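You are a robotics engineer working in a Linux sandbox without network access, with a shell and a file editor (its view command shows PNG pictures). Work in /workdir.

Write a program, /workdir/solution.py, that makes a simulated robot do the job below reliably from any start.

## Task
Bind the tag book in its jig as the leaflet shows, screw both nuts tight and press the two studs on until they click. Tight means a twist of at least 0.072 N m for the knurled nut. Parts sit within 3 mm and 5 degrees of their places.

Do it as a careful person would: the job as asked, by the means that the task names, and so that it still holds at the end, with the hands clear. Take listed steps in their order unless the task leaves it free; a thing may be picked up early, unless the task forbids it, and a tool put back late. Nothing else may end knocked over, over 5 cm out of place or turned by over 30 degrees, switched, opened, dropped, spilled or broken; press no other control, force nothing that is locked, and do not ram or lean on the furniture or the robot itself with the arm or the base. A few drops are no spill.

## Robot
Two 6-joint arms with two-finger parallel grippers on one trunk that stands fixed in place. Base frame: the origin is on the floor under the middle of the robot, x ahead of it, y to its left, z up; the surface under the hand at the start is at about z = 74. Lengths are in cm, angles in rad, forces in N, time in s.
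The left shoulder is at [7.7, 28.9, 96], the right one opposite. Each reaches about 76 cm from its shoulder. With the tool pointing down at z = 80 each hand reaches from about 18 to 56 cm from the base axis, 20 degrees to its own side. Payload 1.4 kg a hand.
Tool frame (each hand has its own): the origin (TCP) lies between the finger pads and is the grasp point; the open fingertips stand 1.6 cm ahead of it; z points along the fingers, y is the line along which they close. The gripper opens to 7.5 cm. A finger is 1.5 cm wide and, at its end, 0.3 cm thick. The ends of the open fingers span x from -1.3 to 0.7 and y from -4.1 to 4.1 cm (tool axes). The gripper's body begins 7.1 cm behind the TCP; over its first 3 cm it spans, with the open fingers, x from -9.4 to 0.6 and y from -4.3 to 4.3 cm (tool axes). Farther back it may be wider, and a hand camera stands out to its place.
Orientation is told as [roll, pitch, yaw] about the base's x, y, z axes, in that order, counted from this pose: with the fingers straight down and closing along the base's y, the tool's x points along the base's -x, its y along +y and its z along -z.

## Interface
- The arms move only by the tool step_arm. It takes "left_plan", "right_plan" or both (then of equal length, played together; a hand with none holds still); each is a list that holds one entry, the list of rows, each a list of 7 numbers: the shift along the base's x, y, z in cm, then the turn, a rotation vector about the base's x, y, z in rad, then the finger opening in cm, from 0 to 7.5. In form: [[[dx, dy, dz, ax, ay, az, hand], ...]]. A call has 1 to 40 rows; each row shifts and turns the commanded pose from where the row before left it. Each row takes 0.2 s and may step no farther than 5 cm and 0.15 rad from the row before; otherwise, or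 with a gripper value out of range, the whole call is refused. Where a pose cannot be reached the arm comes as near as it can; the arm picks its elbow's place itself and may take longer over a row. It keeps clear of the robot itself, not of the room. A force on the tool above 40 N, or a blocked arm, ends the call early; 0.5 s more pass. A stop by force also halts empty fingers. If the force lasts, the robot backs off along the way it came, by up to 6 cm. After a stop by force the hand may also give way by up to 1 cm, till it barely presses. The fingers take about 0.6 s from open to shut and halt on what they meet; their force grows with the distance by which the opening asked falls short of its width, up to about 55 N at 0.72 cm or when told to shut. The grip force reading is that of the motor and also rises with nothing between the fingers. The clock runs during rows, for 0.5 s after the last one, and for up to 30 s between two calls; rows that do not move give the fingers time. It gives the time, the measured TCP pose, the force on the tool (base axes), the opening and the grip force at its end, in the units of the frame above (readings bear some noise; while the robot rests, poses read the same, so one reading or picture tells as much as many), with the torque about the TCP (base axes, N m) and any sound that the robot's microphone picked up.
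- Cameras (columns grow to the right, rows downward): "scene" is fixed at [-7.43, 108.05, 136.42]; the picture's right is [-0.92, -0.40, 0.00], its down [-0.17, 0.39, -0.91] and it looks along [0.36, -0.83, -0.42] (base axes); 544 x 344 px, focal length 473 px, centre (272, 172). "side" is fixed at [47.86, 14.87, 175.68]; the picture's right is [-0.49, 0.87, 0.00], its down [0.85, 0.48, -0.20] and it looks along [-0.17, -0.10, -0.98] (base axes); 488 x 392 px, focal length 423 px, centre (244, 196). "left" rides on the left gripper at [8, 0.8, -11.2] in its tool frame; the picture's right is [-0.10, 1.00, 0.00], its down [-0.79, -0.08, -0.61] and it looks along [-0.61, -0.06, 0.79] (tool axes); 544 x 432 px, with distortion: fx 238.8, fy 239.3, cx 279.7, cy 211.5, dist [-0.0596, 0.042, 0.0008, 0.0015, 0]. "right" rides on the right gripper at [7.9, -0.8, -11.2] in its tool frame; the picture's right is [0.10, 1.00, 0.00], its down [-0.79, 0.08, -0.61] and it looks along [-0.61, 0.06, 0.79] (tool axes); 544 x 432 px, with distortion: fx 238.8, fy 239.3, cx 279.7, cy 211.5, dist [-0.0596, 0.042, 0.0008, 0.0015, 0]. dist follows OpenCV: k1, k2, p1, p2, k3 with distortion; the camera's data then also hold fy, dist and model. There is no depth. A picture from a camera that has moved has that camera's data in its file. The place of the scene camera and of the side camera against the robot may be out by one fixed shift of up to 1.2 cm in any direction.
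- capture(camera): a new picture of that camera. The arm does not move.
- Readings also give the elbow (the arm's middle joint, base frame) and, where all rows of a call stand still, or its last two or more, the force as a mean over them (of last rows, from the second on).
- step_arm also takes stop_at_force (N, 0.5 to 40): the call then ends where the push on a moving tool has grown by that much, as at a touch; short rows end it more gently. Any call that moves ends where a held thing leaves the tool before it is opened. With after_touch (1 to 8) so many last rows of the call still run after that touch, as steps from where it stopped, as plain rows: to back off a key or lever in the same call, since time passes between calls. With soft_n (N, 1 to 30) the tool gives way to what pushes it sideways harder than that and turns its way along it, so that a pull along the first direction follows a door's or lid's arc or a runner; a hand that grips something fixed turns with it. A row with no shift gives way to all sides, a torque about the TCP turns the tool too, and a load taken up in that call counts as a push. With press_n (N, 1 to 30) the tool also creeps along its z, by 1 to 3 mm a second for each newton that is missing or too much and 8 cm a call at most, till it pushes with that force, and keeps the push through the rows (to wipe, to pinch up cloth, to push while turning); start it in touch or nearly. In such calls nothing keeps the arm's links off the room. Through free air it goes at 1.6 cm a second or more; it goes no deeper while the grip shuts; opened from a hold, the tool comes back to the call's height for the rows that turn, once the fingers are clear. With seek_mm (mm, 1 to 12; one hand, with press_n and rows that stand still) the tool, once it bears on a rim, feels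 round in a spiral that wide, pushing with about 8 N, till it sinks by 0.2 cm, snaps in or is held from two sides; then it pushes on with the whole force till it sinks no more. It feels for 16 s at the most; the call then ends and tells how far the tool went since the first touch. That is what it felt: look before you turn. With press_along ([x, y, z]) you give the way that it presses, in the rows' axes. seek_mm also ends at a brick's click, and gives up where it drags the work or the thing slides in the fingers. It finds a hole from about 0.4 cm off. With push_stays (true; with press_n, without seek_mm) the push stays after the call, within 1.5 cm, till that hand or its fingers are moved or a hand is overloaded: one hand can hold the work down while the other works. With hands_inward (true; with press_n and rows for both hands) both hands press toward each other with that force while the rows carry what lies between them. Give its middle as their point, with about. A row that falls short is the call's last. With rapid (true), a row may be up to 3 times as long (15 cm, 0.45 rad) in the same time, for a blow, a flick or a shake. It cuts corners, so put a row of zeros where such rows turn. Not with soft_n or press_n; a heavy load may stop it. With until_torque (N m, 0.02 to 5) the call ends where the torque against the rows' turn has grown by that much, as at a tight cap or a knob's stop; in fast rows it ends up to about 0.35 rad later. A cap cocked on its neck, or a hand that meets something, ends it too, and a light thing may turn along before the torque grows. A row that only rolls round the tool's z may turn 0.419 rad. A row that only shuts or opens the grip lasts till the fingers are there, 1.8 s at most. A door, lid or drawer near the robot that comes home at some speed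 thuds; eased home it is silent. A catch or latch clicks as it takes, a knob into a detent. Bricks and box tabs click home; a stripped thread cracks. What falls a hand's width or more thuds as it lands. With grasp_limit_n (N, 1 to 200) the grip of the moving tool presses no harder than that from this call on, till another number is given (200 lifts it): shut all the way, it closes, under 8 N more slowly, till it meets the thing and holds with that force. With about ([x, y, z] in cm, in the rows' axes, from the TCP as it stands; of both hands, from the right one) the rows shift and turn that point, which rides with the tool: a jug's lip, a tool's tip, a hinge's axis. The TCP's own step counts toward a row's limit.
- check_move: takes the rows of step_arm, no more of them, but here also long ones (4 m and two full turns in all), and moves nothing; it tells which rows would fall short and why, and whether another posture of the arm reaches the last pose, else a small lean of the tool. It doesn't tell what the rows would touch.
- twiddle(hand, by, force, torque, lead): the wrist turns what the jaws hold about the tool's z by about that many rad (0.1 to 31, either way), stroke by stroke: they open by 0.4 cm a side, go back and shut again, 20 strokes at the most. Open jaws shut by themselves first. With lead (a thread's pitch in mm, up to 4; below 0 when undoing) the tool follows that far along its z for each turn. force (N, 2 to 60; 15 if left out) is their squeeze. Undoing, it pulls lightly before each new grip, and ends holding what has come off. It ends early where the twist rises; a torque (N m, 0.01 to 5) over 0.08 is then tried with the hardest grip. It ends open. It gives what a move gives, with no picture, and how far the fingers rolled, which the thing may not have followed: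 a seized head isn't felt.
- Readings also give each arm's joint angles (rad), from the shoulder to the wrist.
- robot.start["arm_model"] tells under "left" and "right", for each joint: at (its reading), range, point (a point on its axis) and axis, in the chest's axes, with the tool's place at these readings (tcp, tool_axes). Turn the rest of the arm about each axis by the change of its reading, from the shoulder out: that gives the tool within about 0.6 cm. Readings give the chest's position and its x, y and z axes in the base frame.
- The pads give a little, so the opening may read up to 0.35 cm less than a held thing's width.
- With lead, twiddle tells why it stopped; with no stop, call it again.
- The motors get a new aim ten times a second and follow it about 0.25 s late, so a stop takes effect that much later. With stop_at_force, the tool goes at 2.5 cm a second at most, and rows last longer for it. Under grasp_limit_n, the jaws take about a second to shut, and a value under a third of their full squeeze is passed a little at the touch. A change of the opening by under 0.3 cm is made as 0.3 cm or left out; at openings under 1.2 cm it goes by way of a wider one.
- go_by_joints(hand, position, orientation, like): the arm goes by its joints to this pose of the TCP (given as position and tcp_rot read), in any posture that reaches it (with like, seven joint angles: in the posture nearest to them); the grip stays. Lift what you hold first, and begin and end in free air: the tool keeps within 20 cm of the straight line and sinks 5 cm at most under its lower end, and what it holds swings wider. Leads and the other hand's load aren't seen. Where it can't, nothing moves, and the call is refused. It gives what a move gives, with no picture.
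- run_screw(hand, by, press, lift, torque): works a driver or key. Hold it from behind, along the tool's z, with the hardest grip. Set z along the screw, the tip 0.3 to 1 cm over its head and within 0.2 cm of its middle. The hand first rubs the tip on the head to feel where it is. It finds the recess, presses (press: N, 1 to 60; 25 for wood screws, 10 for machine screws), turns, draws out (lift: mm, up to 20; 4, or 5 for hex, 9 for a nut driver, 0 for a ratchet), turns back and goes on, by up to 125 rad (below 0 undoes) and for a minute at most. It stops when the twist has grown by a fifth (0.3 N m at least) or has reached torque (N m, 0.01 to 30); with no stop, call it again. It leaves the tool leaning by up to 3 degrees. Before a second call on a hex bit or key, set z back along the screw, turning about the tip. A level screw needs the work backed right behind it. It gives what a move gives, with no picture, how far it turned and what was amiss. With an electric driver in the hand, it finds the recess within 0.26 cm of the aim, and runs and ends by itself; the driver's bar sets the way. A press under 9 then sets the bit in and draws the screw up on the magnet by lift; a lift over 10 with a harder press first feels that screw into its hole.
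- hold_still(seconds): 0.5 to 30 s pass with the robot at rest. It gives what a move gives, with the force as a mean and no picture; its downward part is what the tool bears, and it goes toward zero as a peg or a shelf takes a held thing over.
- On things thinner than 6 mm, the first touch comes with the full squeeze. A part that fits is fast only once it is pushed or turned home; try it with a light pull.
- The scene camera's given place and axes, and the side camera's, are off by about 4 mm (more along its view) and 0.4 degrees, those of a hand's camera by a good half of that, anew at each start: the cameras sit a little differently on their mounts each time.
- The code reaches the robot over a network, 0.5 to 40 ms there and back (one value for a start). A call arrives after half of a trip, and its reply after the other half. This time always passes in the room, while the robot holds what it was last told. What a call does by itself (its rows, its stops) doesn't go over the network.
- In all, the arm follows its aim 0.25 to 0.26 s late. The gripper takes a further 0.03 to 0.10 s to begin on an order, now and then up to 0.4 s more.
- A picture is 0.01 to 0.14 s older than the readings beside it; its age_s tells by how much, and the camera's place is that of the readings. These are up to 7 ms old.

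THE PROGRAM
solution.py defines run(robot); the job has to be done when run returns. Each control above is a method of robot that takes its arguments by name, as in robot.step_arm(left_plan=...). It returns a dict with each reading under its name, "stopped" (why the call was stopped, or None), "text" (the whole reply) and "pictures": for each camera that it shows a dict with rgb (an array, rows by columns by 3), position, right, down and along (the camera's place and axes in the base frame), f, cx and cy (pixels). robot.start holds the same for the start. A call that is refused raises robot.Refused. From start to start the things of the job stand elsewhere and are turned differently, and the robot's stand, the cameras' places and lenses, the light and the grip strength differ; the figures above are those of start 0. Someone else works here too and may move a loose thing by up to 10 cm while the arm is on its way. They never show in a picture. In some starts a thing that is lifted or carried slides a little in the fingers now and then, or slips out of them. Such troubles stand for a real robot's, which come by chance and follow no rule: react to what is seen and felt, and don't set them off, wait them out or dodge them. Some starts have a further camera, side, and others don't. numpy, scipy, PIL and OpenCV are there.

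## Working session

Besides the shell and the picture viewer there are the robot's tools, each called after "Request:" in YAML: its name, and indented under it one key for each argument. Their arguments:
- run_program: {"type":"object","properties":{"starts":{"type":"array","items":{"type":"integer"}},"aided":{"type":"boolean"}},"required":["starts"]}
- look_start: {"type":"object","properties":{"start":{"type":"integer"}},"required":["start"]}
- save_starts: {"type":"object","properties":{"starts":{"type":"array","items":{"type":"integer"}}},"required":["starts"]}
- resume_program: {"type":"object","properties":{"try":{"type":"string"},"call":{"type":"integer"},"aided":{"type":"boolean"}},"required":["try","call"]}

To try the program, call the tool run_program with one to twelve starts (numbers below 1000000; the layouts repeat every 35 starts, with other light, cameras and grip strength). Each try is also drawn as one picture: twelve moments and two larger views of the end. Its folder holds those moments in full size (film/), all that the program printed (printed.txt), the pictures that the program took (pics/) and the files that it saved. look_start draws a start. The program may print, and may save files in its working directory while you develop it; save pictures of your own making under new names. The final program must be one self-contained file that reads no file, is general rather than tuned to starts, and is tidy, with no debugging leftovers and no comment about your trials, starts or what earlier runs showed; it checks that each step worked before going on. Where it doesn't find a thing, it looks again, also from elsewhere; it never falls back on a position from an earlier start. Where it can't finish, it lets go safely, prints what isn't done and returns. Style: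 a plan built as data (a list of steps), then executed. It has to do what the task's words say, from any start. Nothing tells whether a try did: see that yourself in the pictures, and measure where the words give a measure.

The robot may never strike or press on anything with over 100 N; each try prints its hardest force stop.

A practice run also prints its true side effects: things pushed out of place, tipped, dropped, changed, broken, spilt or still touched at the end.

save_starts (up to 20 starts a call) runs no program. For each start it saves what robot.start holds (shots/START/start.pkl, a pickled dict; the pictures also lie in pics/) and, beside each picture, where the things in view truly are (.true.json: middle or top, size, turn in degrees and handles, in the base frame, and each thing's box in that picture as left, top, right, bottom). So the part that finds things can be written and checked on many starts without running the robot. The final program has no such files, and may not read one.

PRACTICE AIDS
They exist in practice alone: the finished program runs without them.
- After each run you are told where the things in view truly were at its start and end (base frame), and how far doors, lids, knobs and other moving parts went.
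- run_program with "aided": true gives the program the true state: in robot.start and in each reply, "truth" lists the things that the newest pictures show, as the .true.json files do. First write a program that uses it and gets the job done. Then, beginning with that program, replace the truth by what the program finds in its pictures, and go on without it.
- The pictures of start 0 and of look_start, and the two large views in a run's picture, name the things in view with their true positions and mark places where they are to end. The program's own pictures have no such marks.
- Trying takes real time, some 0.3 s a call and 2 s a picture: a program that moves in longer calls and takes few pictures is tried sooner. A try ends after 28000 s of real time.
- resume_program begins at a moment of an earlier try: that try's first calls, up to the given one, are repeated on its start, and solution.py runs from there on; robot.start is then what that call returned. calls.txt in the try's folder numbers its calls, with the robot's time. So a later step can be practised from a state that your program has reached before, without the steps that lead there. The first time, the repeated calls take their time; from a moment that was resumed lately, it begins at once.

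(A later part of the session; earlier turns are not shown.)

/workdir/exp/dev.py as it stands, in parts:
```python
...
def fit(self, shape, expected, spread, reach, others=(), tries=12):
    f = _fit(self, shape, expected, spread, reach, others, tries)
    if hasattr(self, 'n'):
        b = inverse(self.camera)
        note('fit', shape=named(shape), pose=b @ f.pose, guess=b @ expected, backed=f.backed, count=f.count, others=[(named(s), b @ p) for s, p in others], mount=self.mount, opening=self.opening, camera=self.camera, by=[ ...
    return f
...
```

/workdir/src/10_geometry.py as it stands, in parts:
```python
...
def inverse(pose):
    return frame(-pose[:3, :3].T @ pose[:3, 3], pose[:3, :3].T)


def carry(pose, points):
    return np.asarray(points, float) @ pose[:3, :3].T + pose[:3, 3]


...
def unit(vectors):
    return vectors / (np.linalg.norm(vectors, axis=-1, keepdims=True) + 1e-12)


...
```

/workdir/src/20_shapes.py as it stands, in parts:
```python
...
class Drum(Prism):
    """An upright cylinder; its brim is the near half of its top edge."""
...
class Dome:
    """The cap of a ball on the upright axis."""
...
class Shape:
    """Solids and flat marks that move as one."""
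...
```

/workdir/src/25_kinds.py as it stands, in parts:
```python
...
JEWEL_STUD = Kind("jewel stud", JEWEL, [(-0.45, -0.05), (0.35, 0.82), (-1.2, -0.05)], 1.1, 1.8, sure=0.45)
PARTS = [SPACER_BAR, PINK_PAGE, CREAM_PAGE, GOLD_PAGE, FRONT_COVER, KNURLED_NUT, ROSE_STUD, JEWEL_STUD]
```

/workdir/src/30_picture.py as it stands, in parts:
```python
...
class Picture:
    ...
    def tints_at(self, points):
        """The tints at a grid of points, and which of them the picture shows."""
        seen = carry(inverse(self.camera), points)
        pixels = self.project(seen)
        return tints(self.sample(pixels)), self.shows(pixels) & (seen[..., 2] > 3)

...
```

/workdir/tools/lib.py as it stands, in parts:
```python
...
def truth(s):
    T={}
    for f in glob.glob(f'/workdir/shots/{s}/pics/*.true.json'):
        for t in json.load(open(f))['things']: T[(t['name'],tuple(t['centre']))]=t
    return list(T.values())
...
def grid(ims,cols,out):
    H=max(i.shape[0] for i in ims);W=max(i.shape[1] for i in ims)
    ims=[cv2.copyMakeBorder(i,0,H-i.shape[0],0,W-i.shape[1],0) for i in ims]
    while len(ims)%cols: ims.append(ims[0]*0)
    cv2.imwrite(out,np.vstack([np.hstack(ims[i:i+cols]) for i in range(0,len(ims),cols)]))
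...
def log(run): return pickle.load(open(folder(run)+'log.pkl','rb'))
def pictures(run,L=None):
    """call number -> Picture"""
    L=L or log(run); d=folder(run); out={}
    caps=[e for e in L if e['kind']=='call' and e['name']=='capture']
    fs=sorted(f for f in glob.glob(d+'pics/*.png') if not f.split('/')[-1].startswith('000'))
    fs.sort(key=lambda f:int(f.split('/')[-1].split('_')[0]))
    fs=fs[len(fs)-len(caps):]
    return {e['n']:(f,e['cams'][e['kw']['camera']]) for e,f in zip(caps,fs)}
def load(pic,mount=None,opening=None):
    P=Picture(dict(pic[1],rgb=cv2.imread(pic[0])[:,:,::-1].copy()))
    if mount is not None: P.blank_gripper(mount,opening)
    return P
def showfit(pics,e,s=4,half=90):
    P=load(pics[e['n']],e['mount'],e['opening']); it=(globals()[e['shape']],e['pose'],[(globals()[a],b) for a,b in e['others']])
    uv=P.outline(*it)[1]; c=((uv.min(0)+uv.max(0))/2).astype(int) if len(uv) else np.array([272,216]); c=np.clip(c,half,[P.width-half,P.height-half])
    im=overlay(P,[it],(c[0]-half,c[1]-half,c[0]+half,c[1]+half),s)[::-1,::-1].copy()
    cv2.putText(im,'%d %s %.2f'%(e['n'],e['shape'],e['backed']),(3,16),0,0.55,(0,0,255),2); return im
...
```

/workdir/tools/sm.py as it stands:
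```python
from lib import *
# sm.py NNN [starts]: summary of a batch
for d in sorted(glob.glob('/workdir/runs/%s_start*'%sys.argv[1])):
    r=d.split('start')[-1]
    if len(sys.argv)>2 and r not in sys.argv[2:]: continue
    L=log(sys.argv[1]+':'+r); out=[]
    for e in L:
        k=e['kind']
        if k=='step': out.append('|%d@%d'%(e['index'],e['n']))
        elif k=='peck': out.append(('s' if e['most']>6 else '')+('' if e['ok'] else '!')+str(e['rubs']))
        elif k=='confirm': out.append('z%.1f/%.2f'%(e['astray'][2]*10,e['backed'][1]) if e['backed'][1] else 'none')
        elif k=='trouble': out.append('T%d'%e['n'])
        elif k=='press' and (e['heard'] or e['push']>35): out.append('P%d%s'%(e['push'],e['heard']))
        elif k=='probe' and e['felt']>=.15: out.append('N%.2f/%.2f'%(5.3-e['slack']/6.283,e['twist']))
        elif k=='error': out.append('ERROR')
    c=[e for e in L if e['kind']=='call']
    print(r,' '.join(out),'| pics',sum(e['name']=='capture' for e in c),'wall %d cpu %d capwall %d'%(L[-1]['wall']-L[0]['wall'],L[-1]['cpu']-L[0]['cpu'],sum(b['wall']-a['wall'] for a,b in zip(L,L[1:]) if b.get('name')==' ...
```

```bash
cd /workdir/tools; python3 sm.py 029 79 | cut -c1-400; python3 ev.py 029:79 385 480 fit,trouble,peck,confirm | cut -c1-150 | head -32; cat sn.py
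```

```text
79 |0@0 |1@26 3 s1 z1.2/0.92 |2@78 0 s1 z1.0/0.97 |3@110 0 s0 z1.1/0.96 |4@141 0 s2 z1.0/0.99 |5@201 0 s0 z1.4/1.00 |6@236 0 s1 z0.6/0.92 |7@267 0 s0 z0.2/0.98 |8@320 3 s0 z1.4/0.91 |9@380 0 T430 T439 T443 T447 T451 |10@451 | pics 78 wall 1186 cpu 30 capwall 76 t0 7114
  390 take_hold NUT 0.60/35  [62.14, 12.21, 74.51] [6, -1, 0, 0, 0, 0]
  401 take_hold NUT 0.58/34  [62.17, 12.12, 74.49] [0, -1, 0, 0, 0, 0]
  404 check_load NUT 0.52/14  [62.11, 12.11, 83.47] [0, 0, 0, 0, 0, 0]
  404 check_load NUT 1.00/27  [61.69, 12.29, 83.61] [-4, 0, 1, 12, 22, 0]
  407 check_load NUT 0.92/24  [59.15, 0.01, 81.4] [0, 0, 0, 0, 0, 0]
  407 line_up COVER 0.56/178  [57.6, -0.39, 79.5] [0, -3, -5, -8, 37, -13]
  409 check_load NUT 0.85/23  [59.45, -0.34, 80.93] [0, 0, 0, 0, 0, 0]
  409 line_up COVER 0.53/171  [57.64, -0.39, 79.49] [0, 0, 0, -3, -2, -7]
  417 PECK nut True calls 8 rubs 0 [-1.9  0.9 -6.4 10.4 17.   1.1]
  430 trouble {'wall': '1798348268.5287952', 'cpu': '27.895507887', 'text': 'the nut is not held as it should be'}
  437 inspect JIG 0.55/88  [57.91, 0.14, 75.37] [3, 2, -1, -6, 4, 8]
  439 spot_jig JIG 0.70/357  [56.97, -10.56, 75.53] [0, 0, 0, 9, -7, -5]
  439 trouble {'wall': '1798348290.347707', 'cpu': '30.287784937', 'text': 'the jig is not where it was'}
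  443 trouble {'wall': '1798348294.569225', 'cpu': '30.337847657', 'text': 'no posture of the arms reaches there'}
  447 trouble {'wall': '1798348297.205309', 'cpu': '30.388613337', 'text': 'no posture of the arms reaches there'}
  451 trouble {'wall': '1798348300.0701952', 'cpu': '30.438685716', 'text': 'no posture of the arms reaches there'}
from lib import *
# sn.py run scale half cols n:SHAPE[:k] ... fits by call number
L=log(sys.argv[1]); pics=pictures(sys.argv[1],L); ims=[]
for a in sys.argv[5:]:
    p=a.split(':'); F=[e for e in L if e['kind']=='fit' and e['n']==int(p[0]) and e['shape']==p[1]]
    e=F[int(p[2])] if len(p)>2 else max(F,key=lambda e:e['backed'])
    ims.append(showfit(pics,e,float(sys.argv[2]),int(sys.argv[3])))
grid(ims,int(sys.argv[4]),'../v/a.png')
```

```bash
cd /workdir/tools; python3 sn.py 029:79 2 110 3 390:NUT 401:NUT 404:NUT 407:COVER 437:JIG 439:JIG
```

```text
(no output)
```

View /workdir/v/a.png

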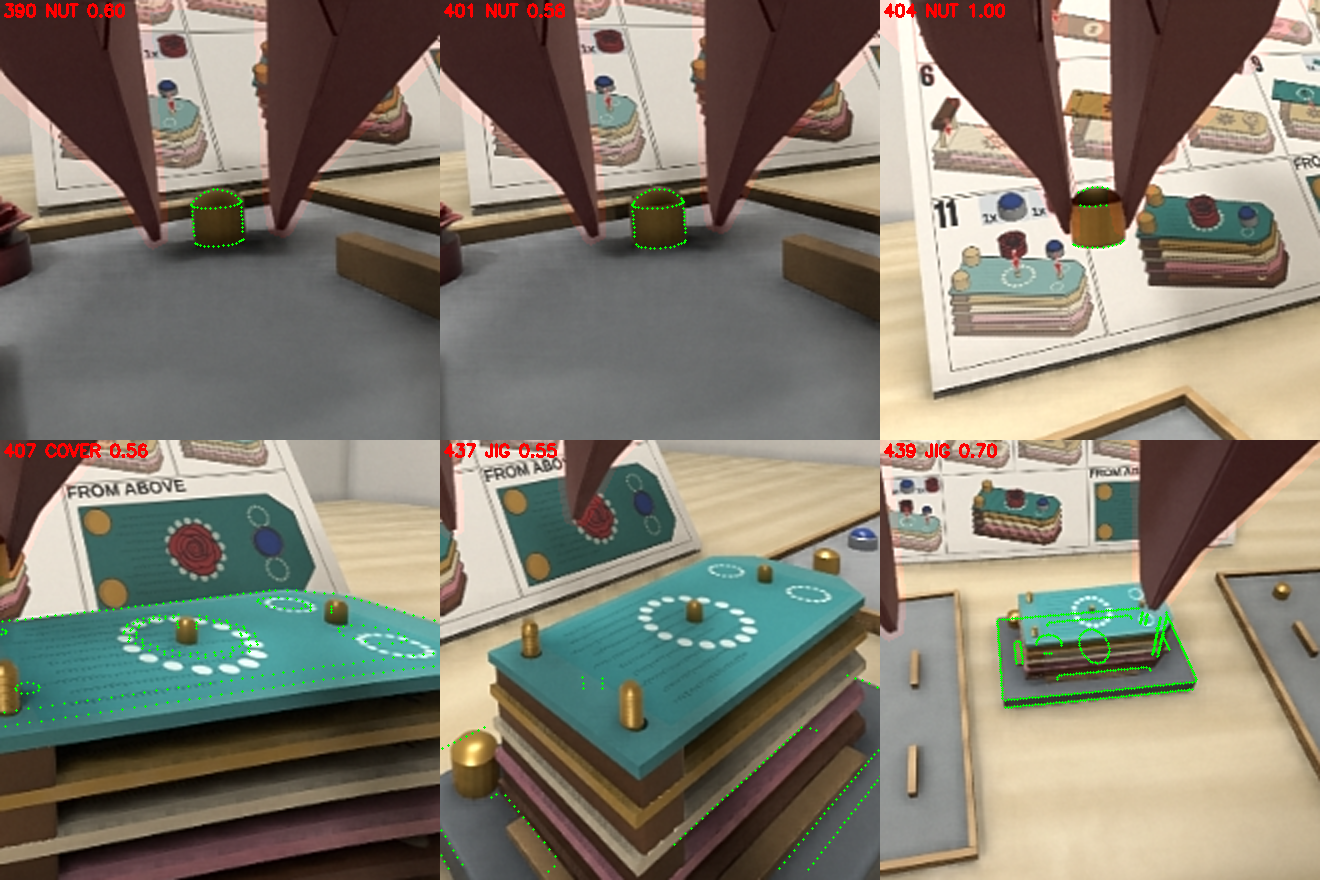

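```bash
cd /workdir/tools; python3 - <<'E'
from lib import *
ims=[]
for run in ('029:48','029:54','029:62'):
    L=log(run); pics=pictures(run,L); seen=set()
    F=[e for e in L if e['kind']=='fit' and e['shape'] in('JEWEL','ROSE') and 'search' not in e['by'] and e['n']>600]
    print(run,[(e['n'],e['shape'][0],e['by'][-1][:5],round(float(e['backed']),2)) for e in F][:34])
    for e in F:
        key=(e['shape'],e['by'][-1],e['by'][0]=='pick')
        if key in seen or e['by'][-1] in('fit_loose',): continue
        seen.add(key); ims.append(showfit(pics,e,4,27))
grid(ims,6,'../v/a.png')
E
```

```text
029:48 [(705, 'R', 'fit_l', 1.0), (715, 'R', 'take_', 0.71), (718, 'R', 'check', 0.71), (721, 'R', 'check', 0.71), (734, 'R', 'inspe', 0.56), (734, 'R', 'inspe', 0.59), (734, 'R', 'inspe', 0.54), (739, 'J', 'fit_l', 0.9), (751, 'J', 'take_', 0.82), (754, 'J', 'check', 0.7), (754, 'J', 'check', 0.93), (765, 'J', 'fit_l', 0.74), (785, 'J', 'fit_l', 0.86), (789, 'J', 'fit_l', 0.81), (806, 'J', 'take_', 0.76), (816, 'J', 'take_', 0.63), (819, 'J', 'check', 0.63), (819, 'J', 'check', 0.86), (822, 'J', 'check', 0.91), (832, 'J', 'check', 0.77), (840, 'J', 'check', 0.91), (842, 'J', 'check', 0.96), (851, 'J', 'check', 0.8), (853, 'J', 'check', 0.73), (860, 'J', 'check', 0.71), (862, 'J', 'check', 0.82), (873, 'J', 'check', 0.78), (875, 'J', 'check', 0.73), (886, 'J', 'check', 0.84), (888, 'J', 'check', 0.76), (896, 'J', 'check', 0.71), (898, 'J', 'check', 0.8), (903, 'J', 'check', 0.73), (905, 'J', 'check', 0.76)]
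029:54 [(836, 'R', 'fit_l', 0.87), (850, 'R', 'take_', 0.56), (853, 'R', 'check', 0.75), (856, 'R', 'check', 0.74), (868, 'R', 'inspe', 0.68), (868, 'R', 'inspe', 0.38), (868, 'R', 'inspe', 0.55), (873, 'J', 'fit_l', 0.92), (882, 'J', 'take_', 0.76), (885, 'J', 'check', 0.59), (885, 'J', 'check', 0.82), (896, 'J', 'fit_l', 0.65), (910, 'J', 'take_', 0.81), (913, 'J', 'check', 0.71), (916, 'J', 'check', 0.67), (916, 'J', 'check', 0.95), (924, 'J', 'check', 0.93), (938, 'J', 'check', 0.91), (940, 'J', 'check', 0.84), (949, 'J', 'check', 0.73), (963, 'J', 'check', 0.86), (965, 'J', 'check', 0.7), (965, 'J', 'check', 0.8), (976, 'J', 'check', 0.89), (984, 'J', 'check', 0.84), (998, 'J', 'check', 0.84), (1005, 'J', 'check', 0.89), (1007, 'J', 'check', 0.91), (1014, 'J', 'check', 0.74), (1016, 'J', 'check', 0.84), (1030, 'J', 'check', 0.78), (1044, 'J', 'check', 0.93), (1051, 'J', 'check', 0.93), (1076, 'J', 'inspe', 0.14)]
029:62 [(748, 'R', 'fit_l', 0.98), (759, 'R', 'take_', 0.83), (762, 'R', 'check', 0.83), (765, 'R', 'check', 0.78), (770, 'R', 'check', 0.83), (776, 'R', 'check', 0.83), (782, 'R', 'check', 0.96), (788, 'R', 'check', 0.83), (793, 'R', 'check', 0.78), (803, 'R', 'check', 0.96), (810, 'R', 'check', 0.87), (819, 'R', 'check', 0.96), (828, 'R', 'check', 0.83), (838, 'R', 'check', 0.83), (848, 'R', 'check', 0.87), (860, 'R', 'check', 0.87), (884, 'R', 'inspe', 0.46), (884, 'R', 'inspe', 0.54), (884, 'R', 'inspe', 0.24), (887, 'R', 'fit_l', 0.88), (896, 'R', 'take_', 0.73), (899, 'R', 'check', 0.91), (902, 'R', 'check', 0.7), (902, 'R', 'check', 0.92), (921, 'R', 'inspe', 0.46), (921, 'R', 'inspe', 0.68), (921, 'R', 'inspe', 0.68), (931, 'R', 'take_', 0.78), (941, 'R', 'take_', 0.76), (947, 'R', 'take_', 0.78), (958, 'R', 'take_', 0.78), (971, 'R', 'inspe', 0.59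), (971, 'R', 'inspe', 0.63), (971, 'R', 'inspe', 0.51)]
```

View /workdir/v/a.png

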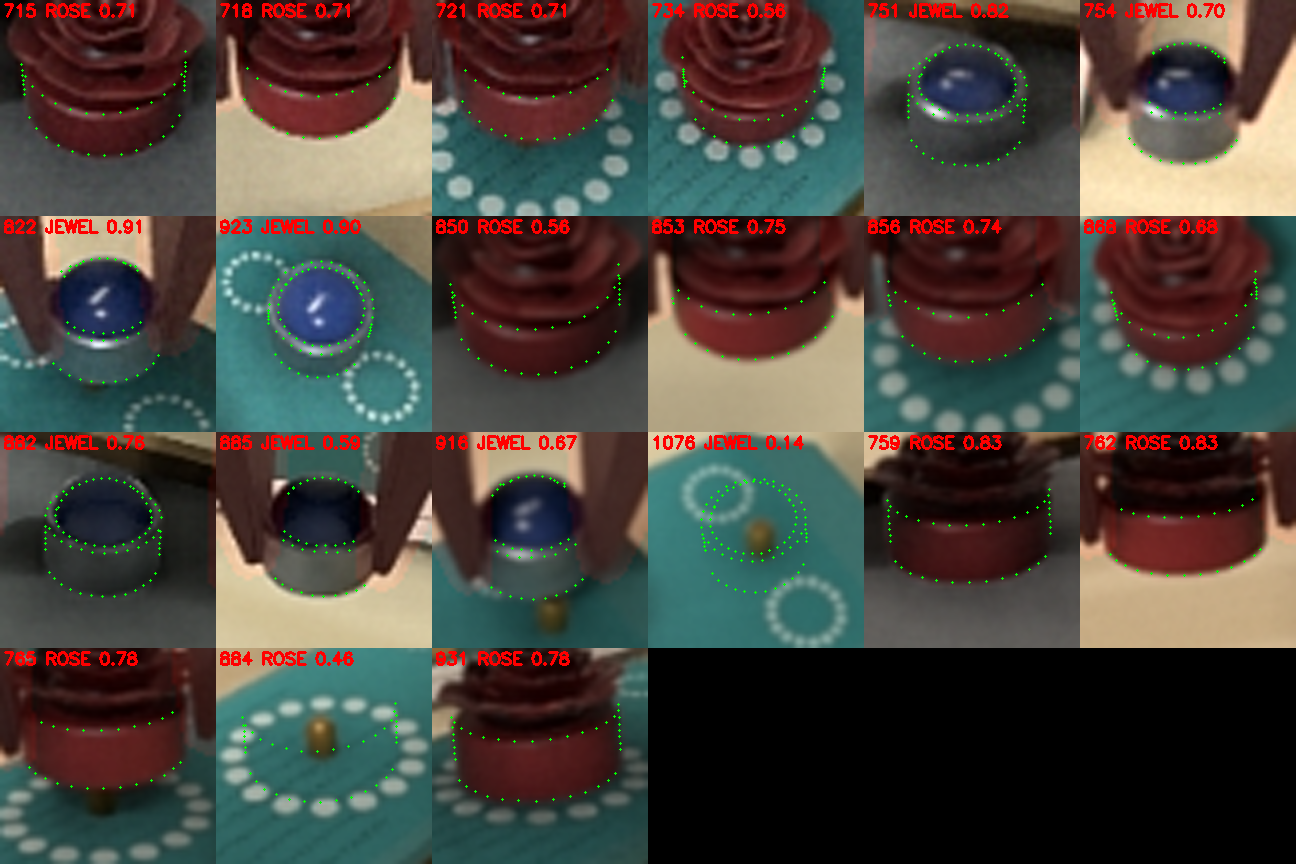

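```bash
cd /workdir/tools; cat > n15.py <<'E'
from lib import *
print({t['name']:t['size'] for t in truth(0) if 'stud' in t['name'] or 'nut' in t['name']})
V=[]
for run,ns in (('029:48',(739,751,754,765,785,789,816,819,822,923)),('029:54',(873,882,885,896,910,913,916))):
    L=log(run); pics=pictures(run,L)
    for n in ns:
        e=[e for e in L if e['kind']=='fit' and e['shape']=='JEWEL' and e['n']==n and 'search' not in e['by']][0]
        P=load(pics[n],e['mount'],e['opening']); P.camera=e['camera']; P.table_tint=[l for l in L if l['kind']=='look' and l['n']==n][0]['tint']
        pose=e['camera']@e['pose']
        if n==822: pose=e['camera']@inverse(V[-1][0].camera)@V[-1][1]
        V.append((P,pose,n))
def shape(p,show=("top","foot","flanks")): return Shape([Drum(0,0,p[0],0,p[1],show),Dome(p[2],p[3],p[4])])
def score(S,full=False):
    r=[P.fit(S,pose,[.04,.04,.15,.002,.002,.002],4,tries=3) for P,pose,n in V]
    return r if full else np.mean([f.backed for f in r])
p=np.array([.9,.85,.745,.85,1.4]); best=score(shape(p)); print(best)
for d in (.06,.04,.02):
    for rep in range(2):
        for k in (4,1,3,2,0):
            for s in (1,-1):
                q=p.copy(); q[k]+=s*d
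                if k==1: q[3]+=s*d
                v=score(shape(q))
                if v>best+.002: best,p=v,q
    print(d,p,best)
for show in (("top","foot","flanks"),("foot","flanks")):
    S=shape(p,show); print(show,score(S),[round(float(f.backed),2) for f in score(S,True)])
    print([round(float(10*unit(pose[:3,3]-P.camera[:3,3])@(P.fit(S,pose,[.5,.5,.5,.002,.002,.002],4,tries=6).pose-pose)[:3,3]),1) for P,pose,n in V])
for (P,pose,n),f in zip(V,score(S,True)):
    found,shown=(r[0] for r in P.tints_at(carry(f.pose,JEWEL_STUD.face)[None])); print(n,(np.median(found[shown],0)-P.table_tint).round(2),end=' ')
E
python3 n15.py
```

```text
{'knurled nut': [1.5, 1.5, 1.5], 'red rose stud': [2.9, 2.9, 2.1], 'blue jewel stud': [1.8, 1.8, 1.4]}
0.7363146895408574
0.06 [0.9   0.79  0.745 0.79  1.46 ] 0.81705181503294
0.04 [0.9   0.79  0.745 0.79  1.46 ] 0.81705181503294
0.02 [0.9   0.81  0.745 0.81  1.46 ] 0.8210957511823548
('top', 'foot', 'flanks') 0.8210957511823548 [0.9, 0.78, 0.93, 0.81, 0.88, 0.9, 0.82, 0.53, 0.71, 0.87, 0.89, 0.82, 0.7, 0.77, 0.77, 0.89, 0.97]
[1.5, 0.8, 1.2, -1.1, 1.1, -0.6, -0.3, -2.8, -3.1, 1.0, 1.8, -2.6, -1.6, -0.1, 0.6, 0.8, -0.8]
('foot', 'flanks') 0.8336107122807025 [0.93, 0.78, 0.91, 0.81, 0.9, 0.9, 0.83, 0.57, 0.63, 0.9, 0.9, 0.85, 0.81, 0.76, 0.76, 0.97, 0.97]
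[1.8, 0.3, 1.2, -1.4, 0.9, -1.5, -1.0, -2.7, -3.0, 2.0, 1.6, -2.6, -0.3, -0.9, -0.5, 0.8, -0.5]
739 [-0.24  0.58 -0.82] 751 [-0.16  0.45 -1.22] 754 [-0.15  0.44 -1.4 ] 765 [-0.22  0.58 -1.21] 785 [-0.23  0.59 -1.21] 789 [-0.27  0.68 -0.97] 816 [-0.24  0.6  -1.42] 819 [-0.24  0.66 -1.63] 822 [-0.32  0.75 -1.42] 923 [-0.32  0.69 -0.9 ] 873 [-0.24  0.58 -0.89] 882 [-0.19  0.48 -1.54] 885 [-0.21  0.54 -1.87] 896 [-0.27  0.64 -0.92] 910 [-0.27  0.63 -0.98] 913 [-0.26  0.62 -1.21] 916 [-0.25  0.64 -1.41] 
```

```bash
cd /workdir/tools; cat > n16.py <<'E'
from lib import *
np.set_printoptions(precision=2)
K={k.name:k for k in PARTS}; T={}
for d in sorted(glob.glob('/workdir/runs/0%s_start*'%sys.argv[1])):
    run=d.split('/')[-1].replace('_start',':')
    try: L=log(run); pics=pictures(run,L)
    except Exception: continue
    looks={l['n']:l for l in L if l['kind']=='look'}
    for e in L:
        if e['kind']=='fit' and e.get('what') in K and 'search' not in e['by'] and e['backed']>.72 and looks[e['n']]['tint'] is not None:
            P=load(pics[e['n']],e['mount'],e['opening']); k=K[e['what']]
            found,shown=(r[0] for r in P.tints_at(carry(e['pose'],k.face)[None])); T.setdefault(k.name,[]).append(np.median(found[shown],0)-looks[e['n']]['tint'])
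for n,v in T.items():
    v=np.array(v); k=K[n]; print('%-12s'%n,len(v),' '.join('%.2f..%.2f (%.2f..%.2f)'%(a,b,t-l,t+l) for a,b,t,l in zip(v.min(0),v.max(0),k.tint,k.leeway)))
E
python3 n16.py '2[349]'
```

```text
spacer bar   215 0.03..0.29 (-0.02..0.34) -0.12..0.23 (-0.17..0.18) -1.80..-0.60 (-1.80..-0.30)
pink page    22 0.23..0.27 (0.13..0.34) 0.22..0.25 (0.16..0.32) -0.29..0.03 (-0.60..0.45)
cream page   45 -0.03..-0.01 (-0.08..0.03) 0.02..0.05 (0.01..0.10) -0.38..0.13 (-0.50..0.55)
gold page    17 0.11..0.13 (0.04..0.20) -0.41..-0.32 (-0.50..-0.22) -0.53..-0.27 (-0.90..0.30)
front cover  33 -0.75..-0.58 (-0.88..-0.45) 0.17..0.19 (0.08..0.28) -0.89..-0.45 (-0.90..0.10)
nut          78 0.14..0.18 (0.00..0.24) -0.53..-0.45 (-0.60..-0.14) -1.09..-0.54 (-1.20..0.25)
rose stud    5 0.69..0.77 (0.45..0.98) 0.16..0.19 (0.04..0.34) -1.52..-1.19 (-1.80..-0.50)
jewel stud   6 -0.28..-0.22 (-0.45..-0.05) 0.58..0.69 (0.35..0.82) -1.23..-0.83 (-1.20..-0.05)
```

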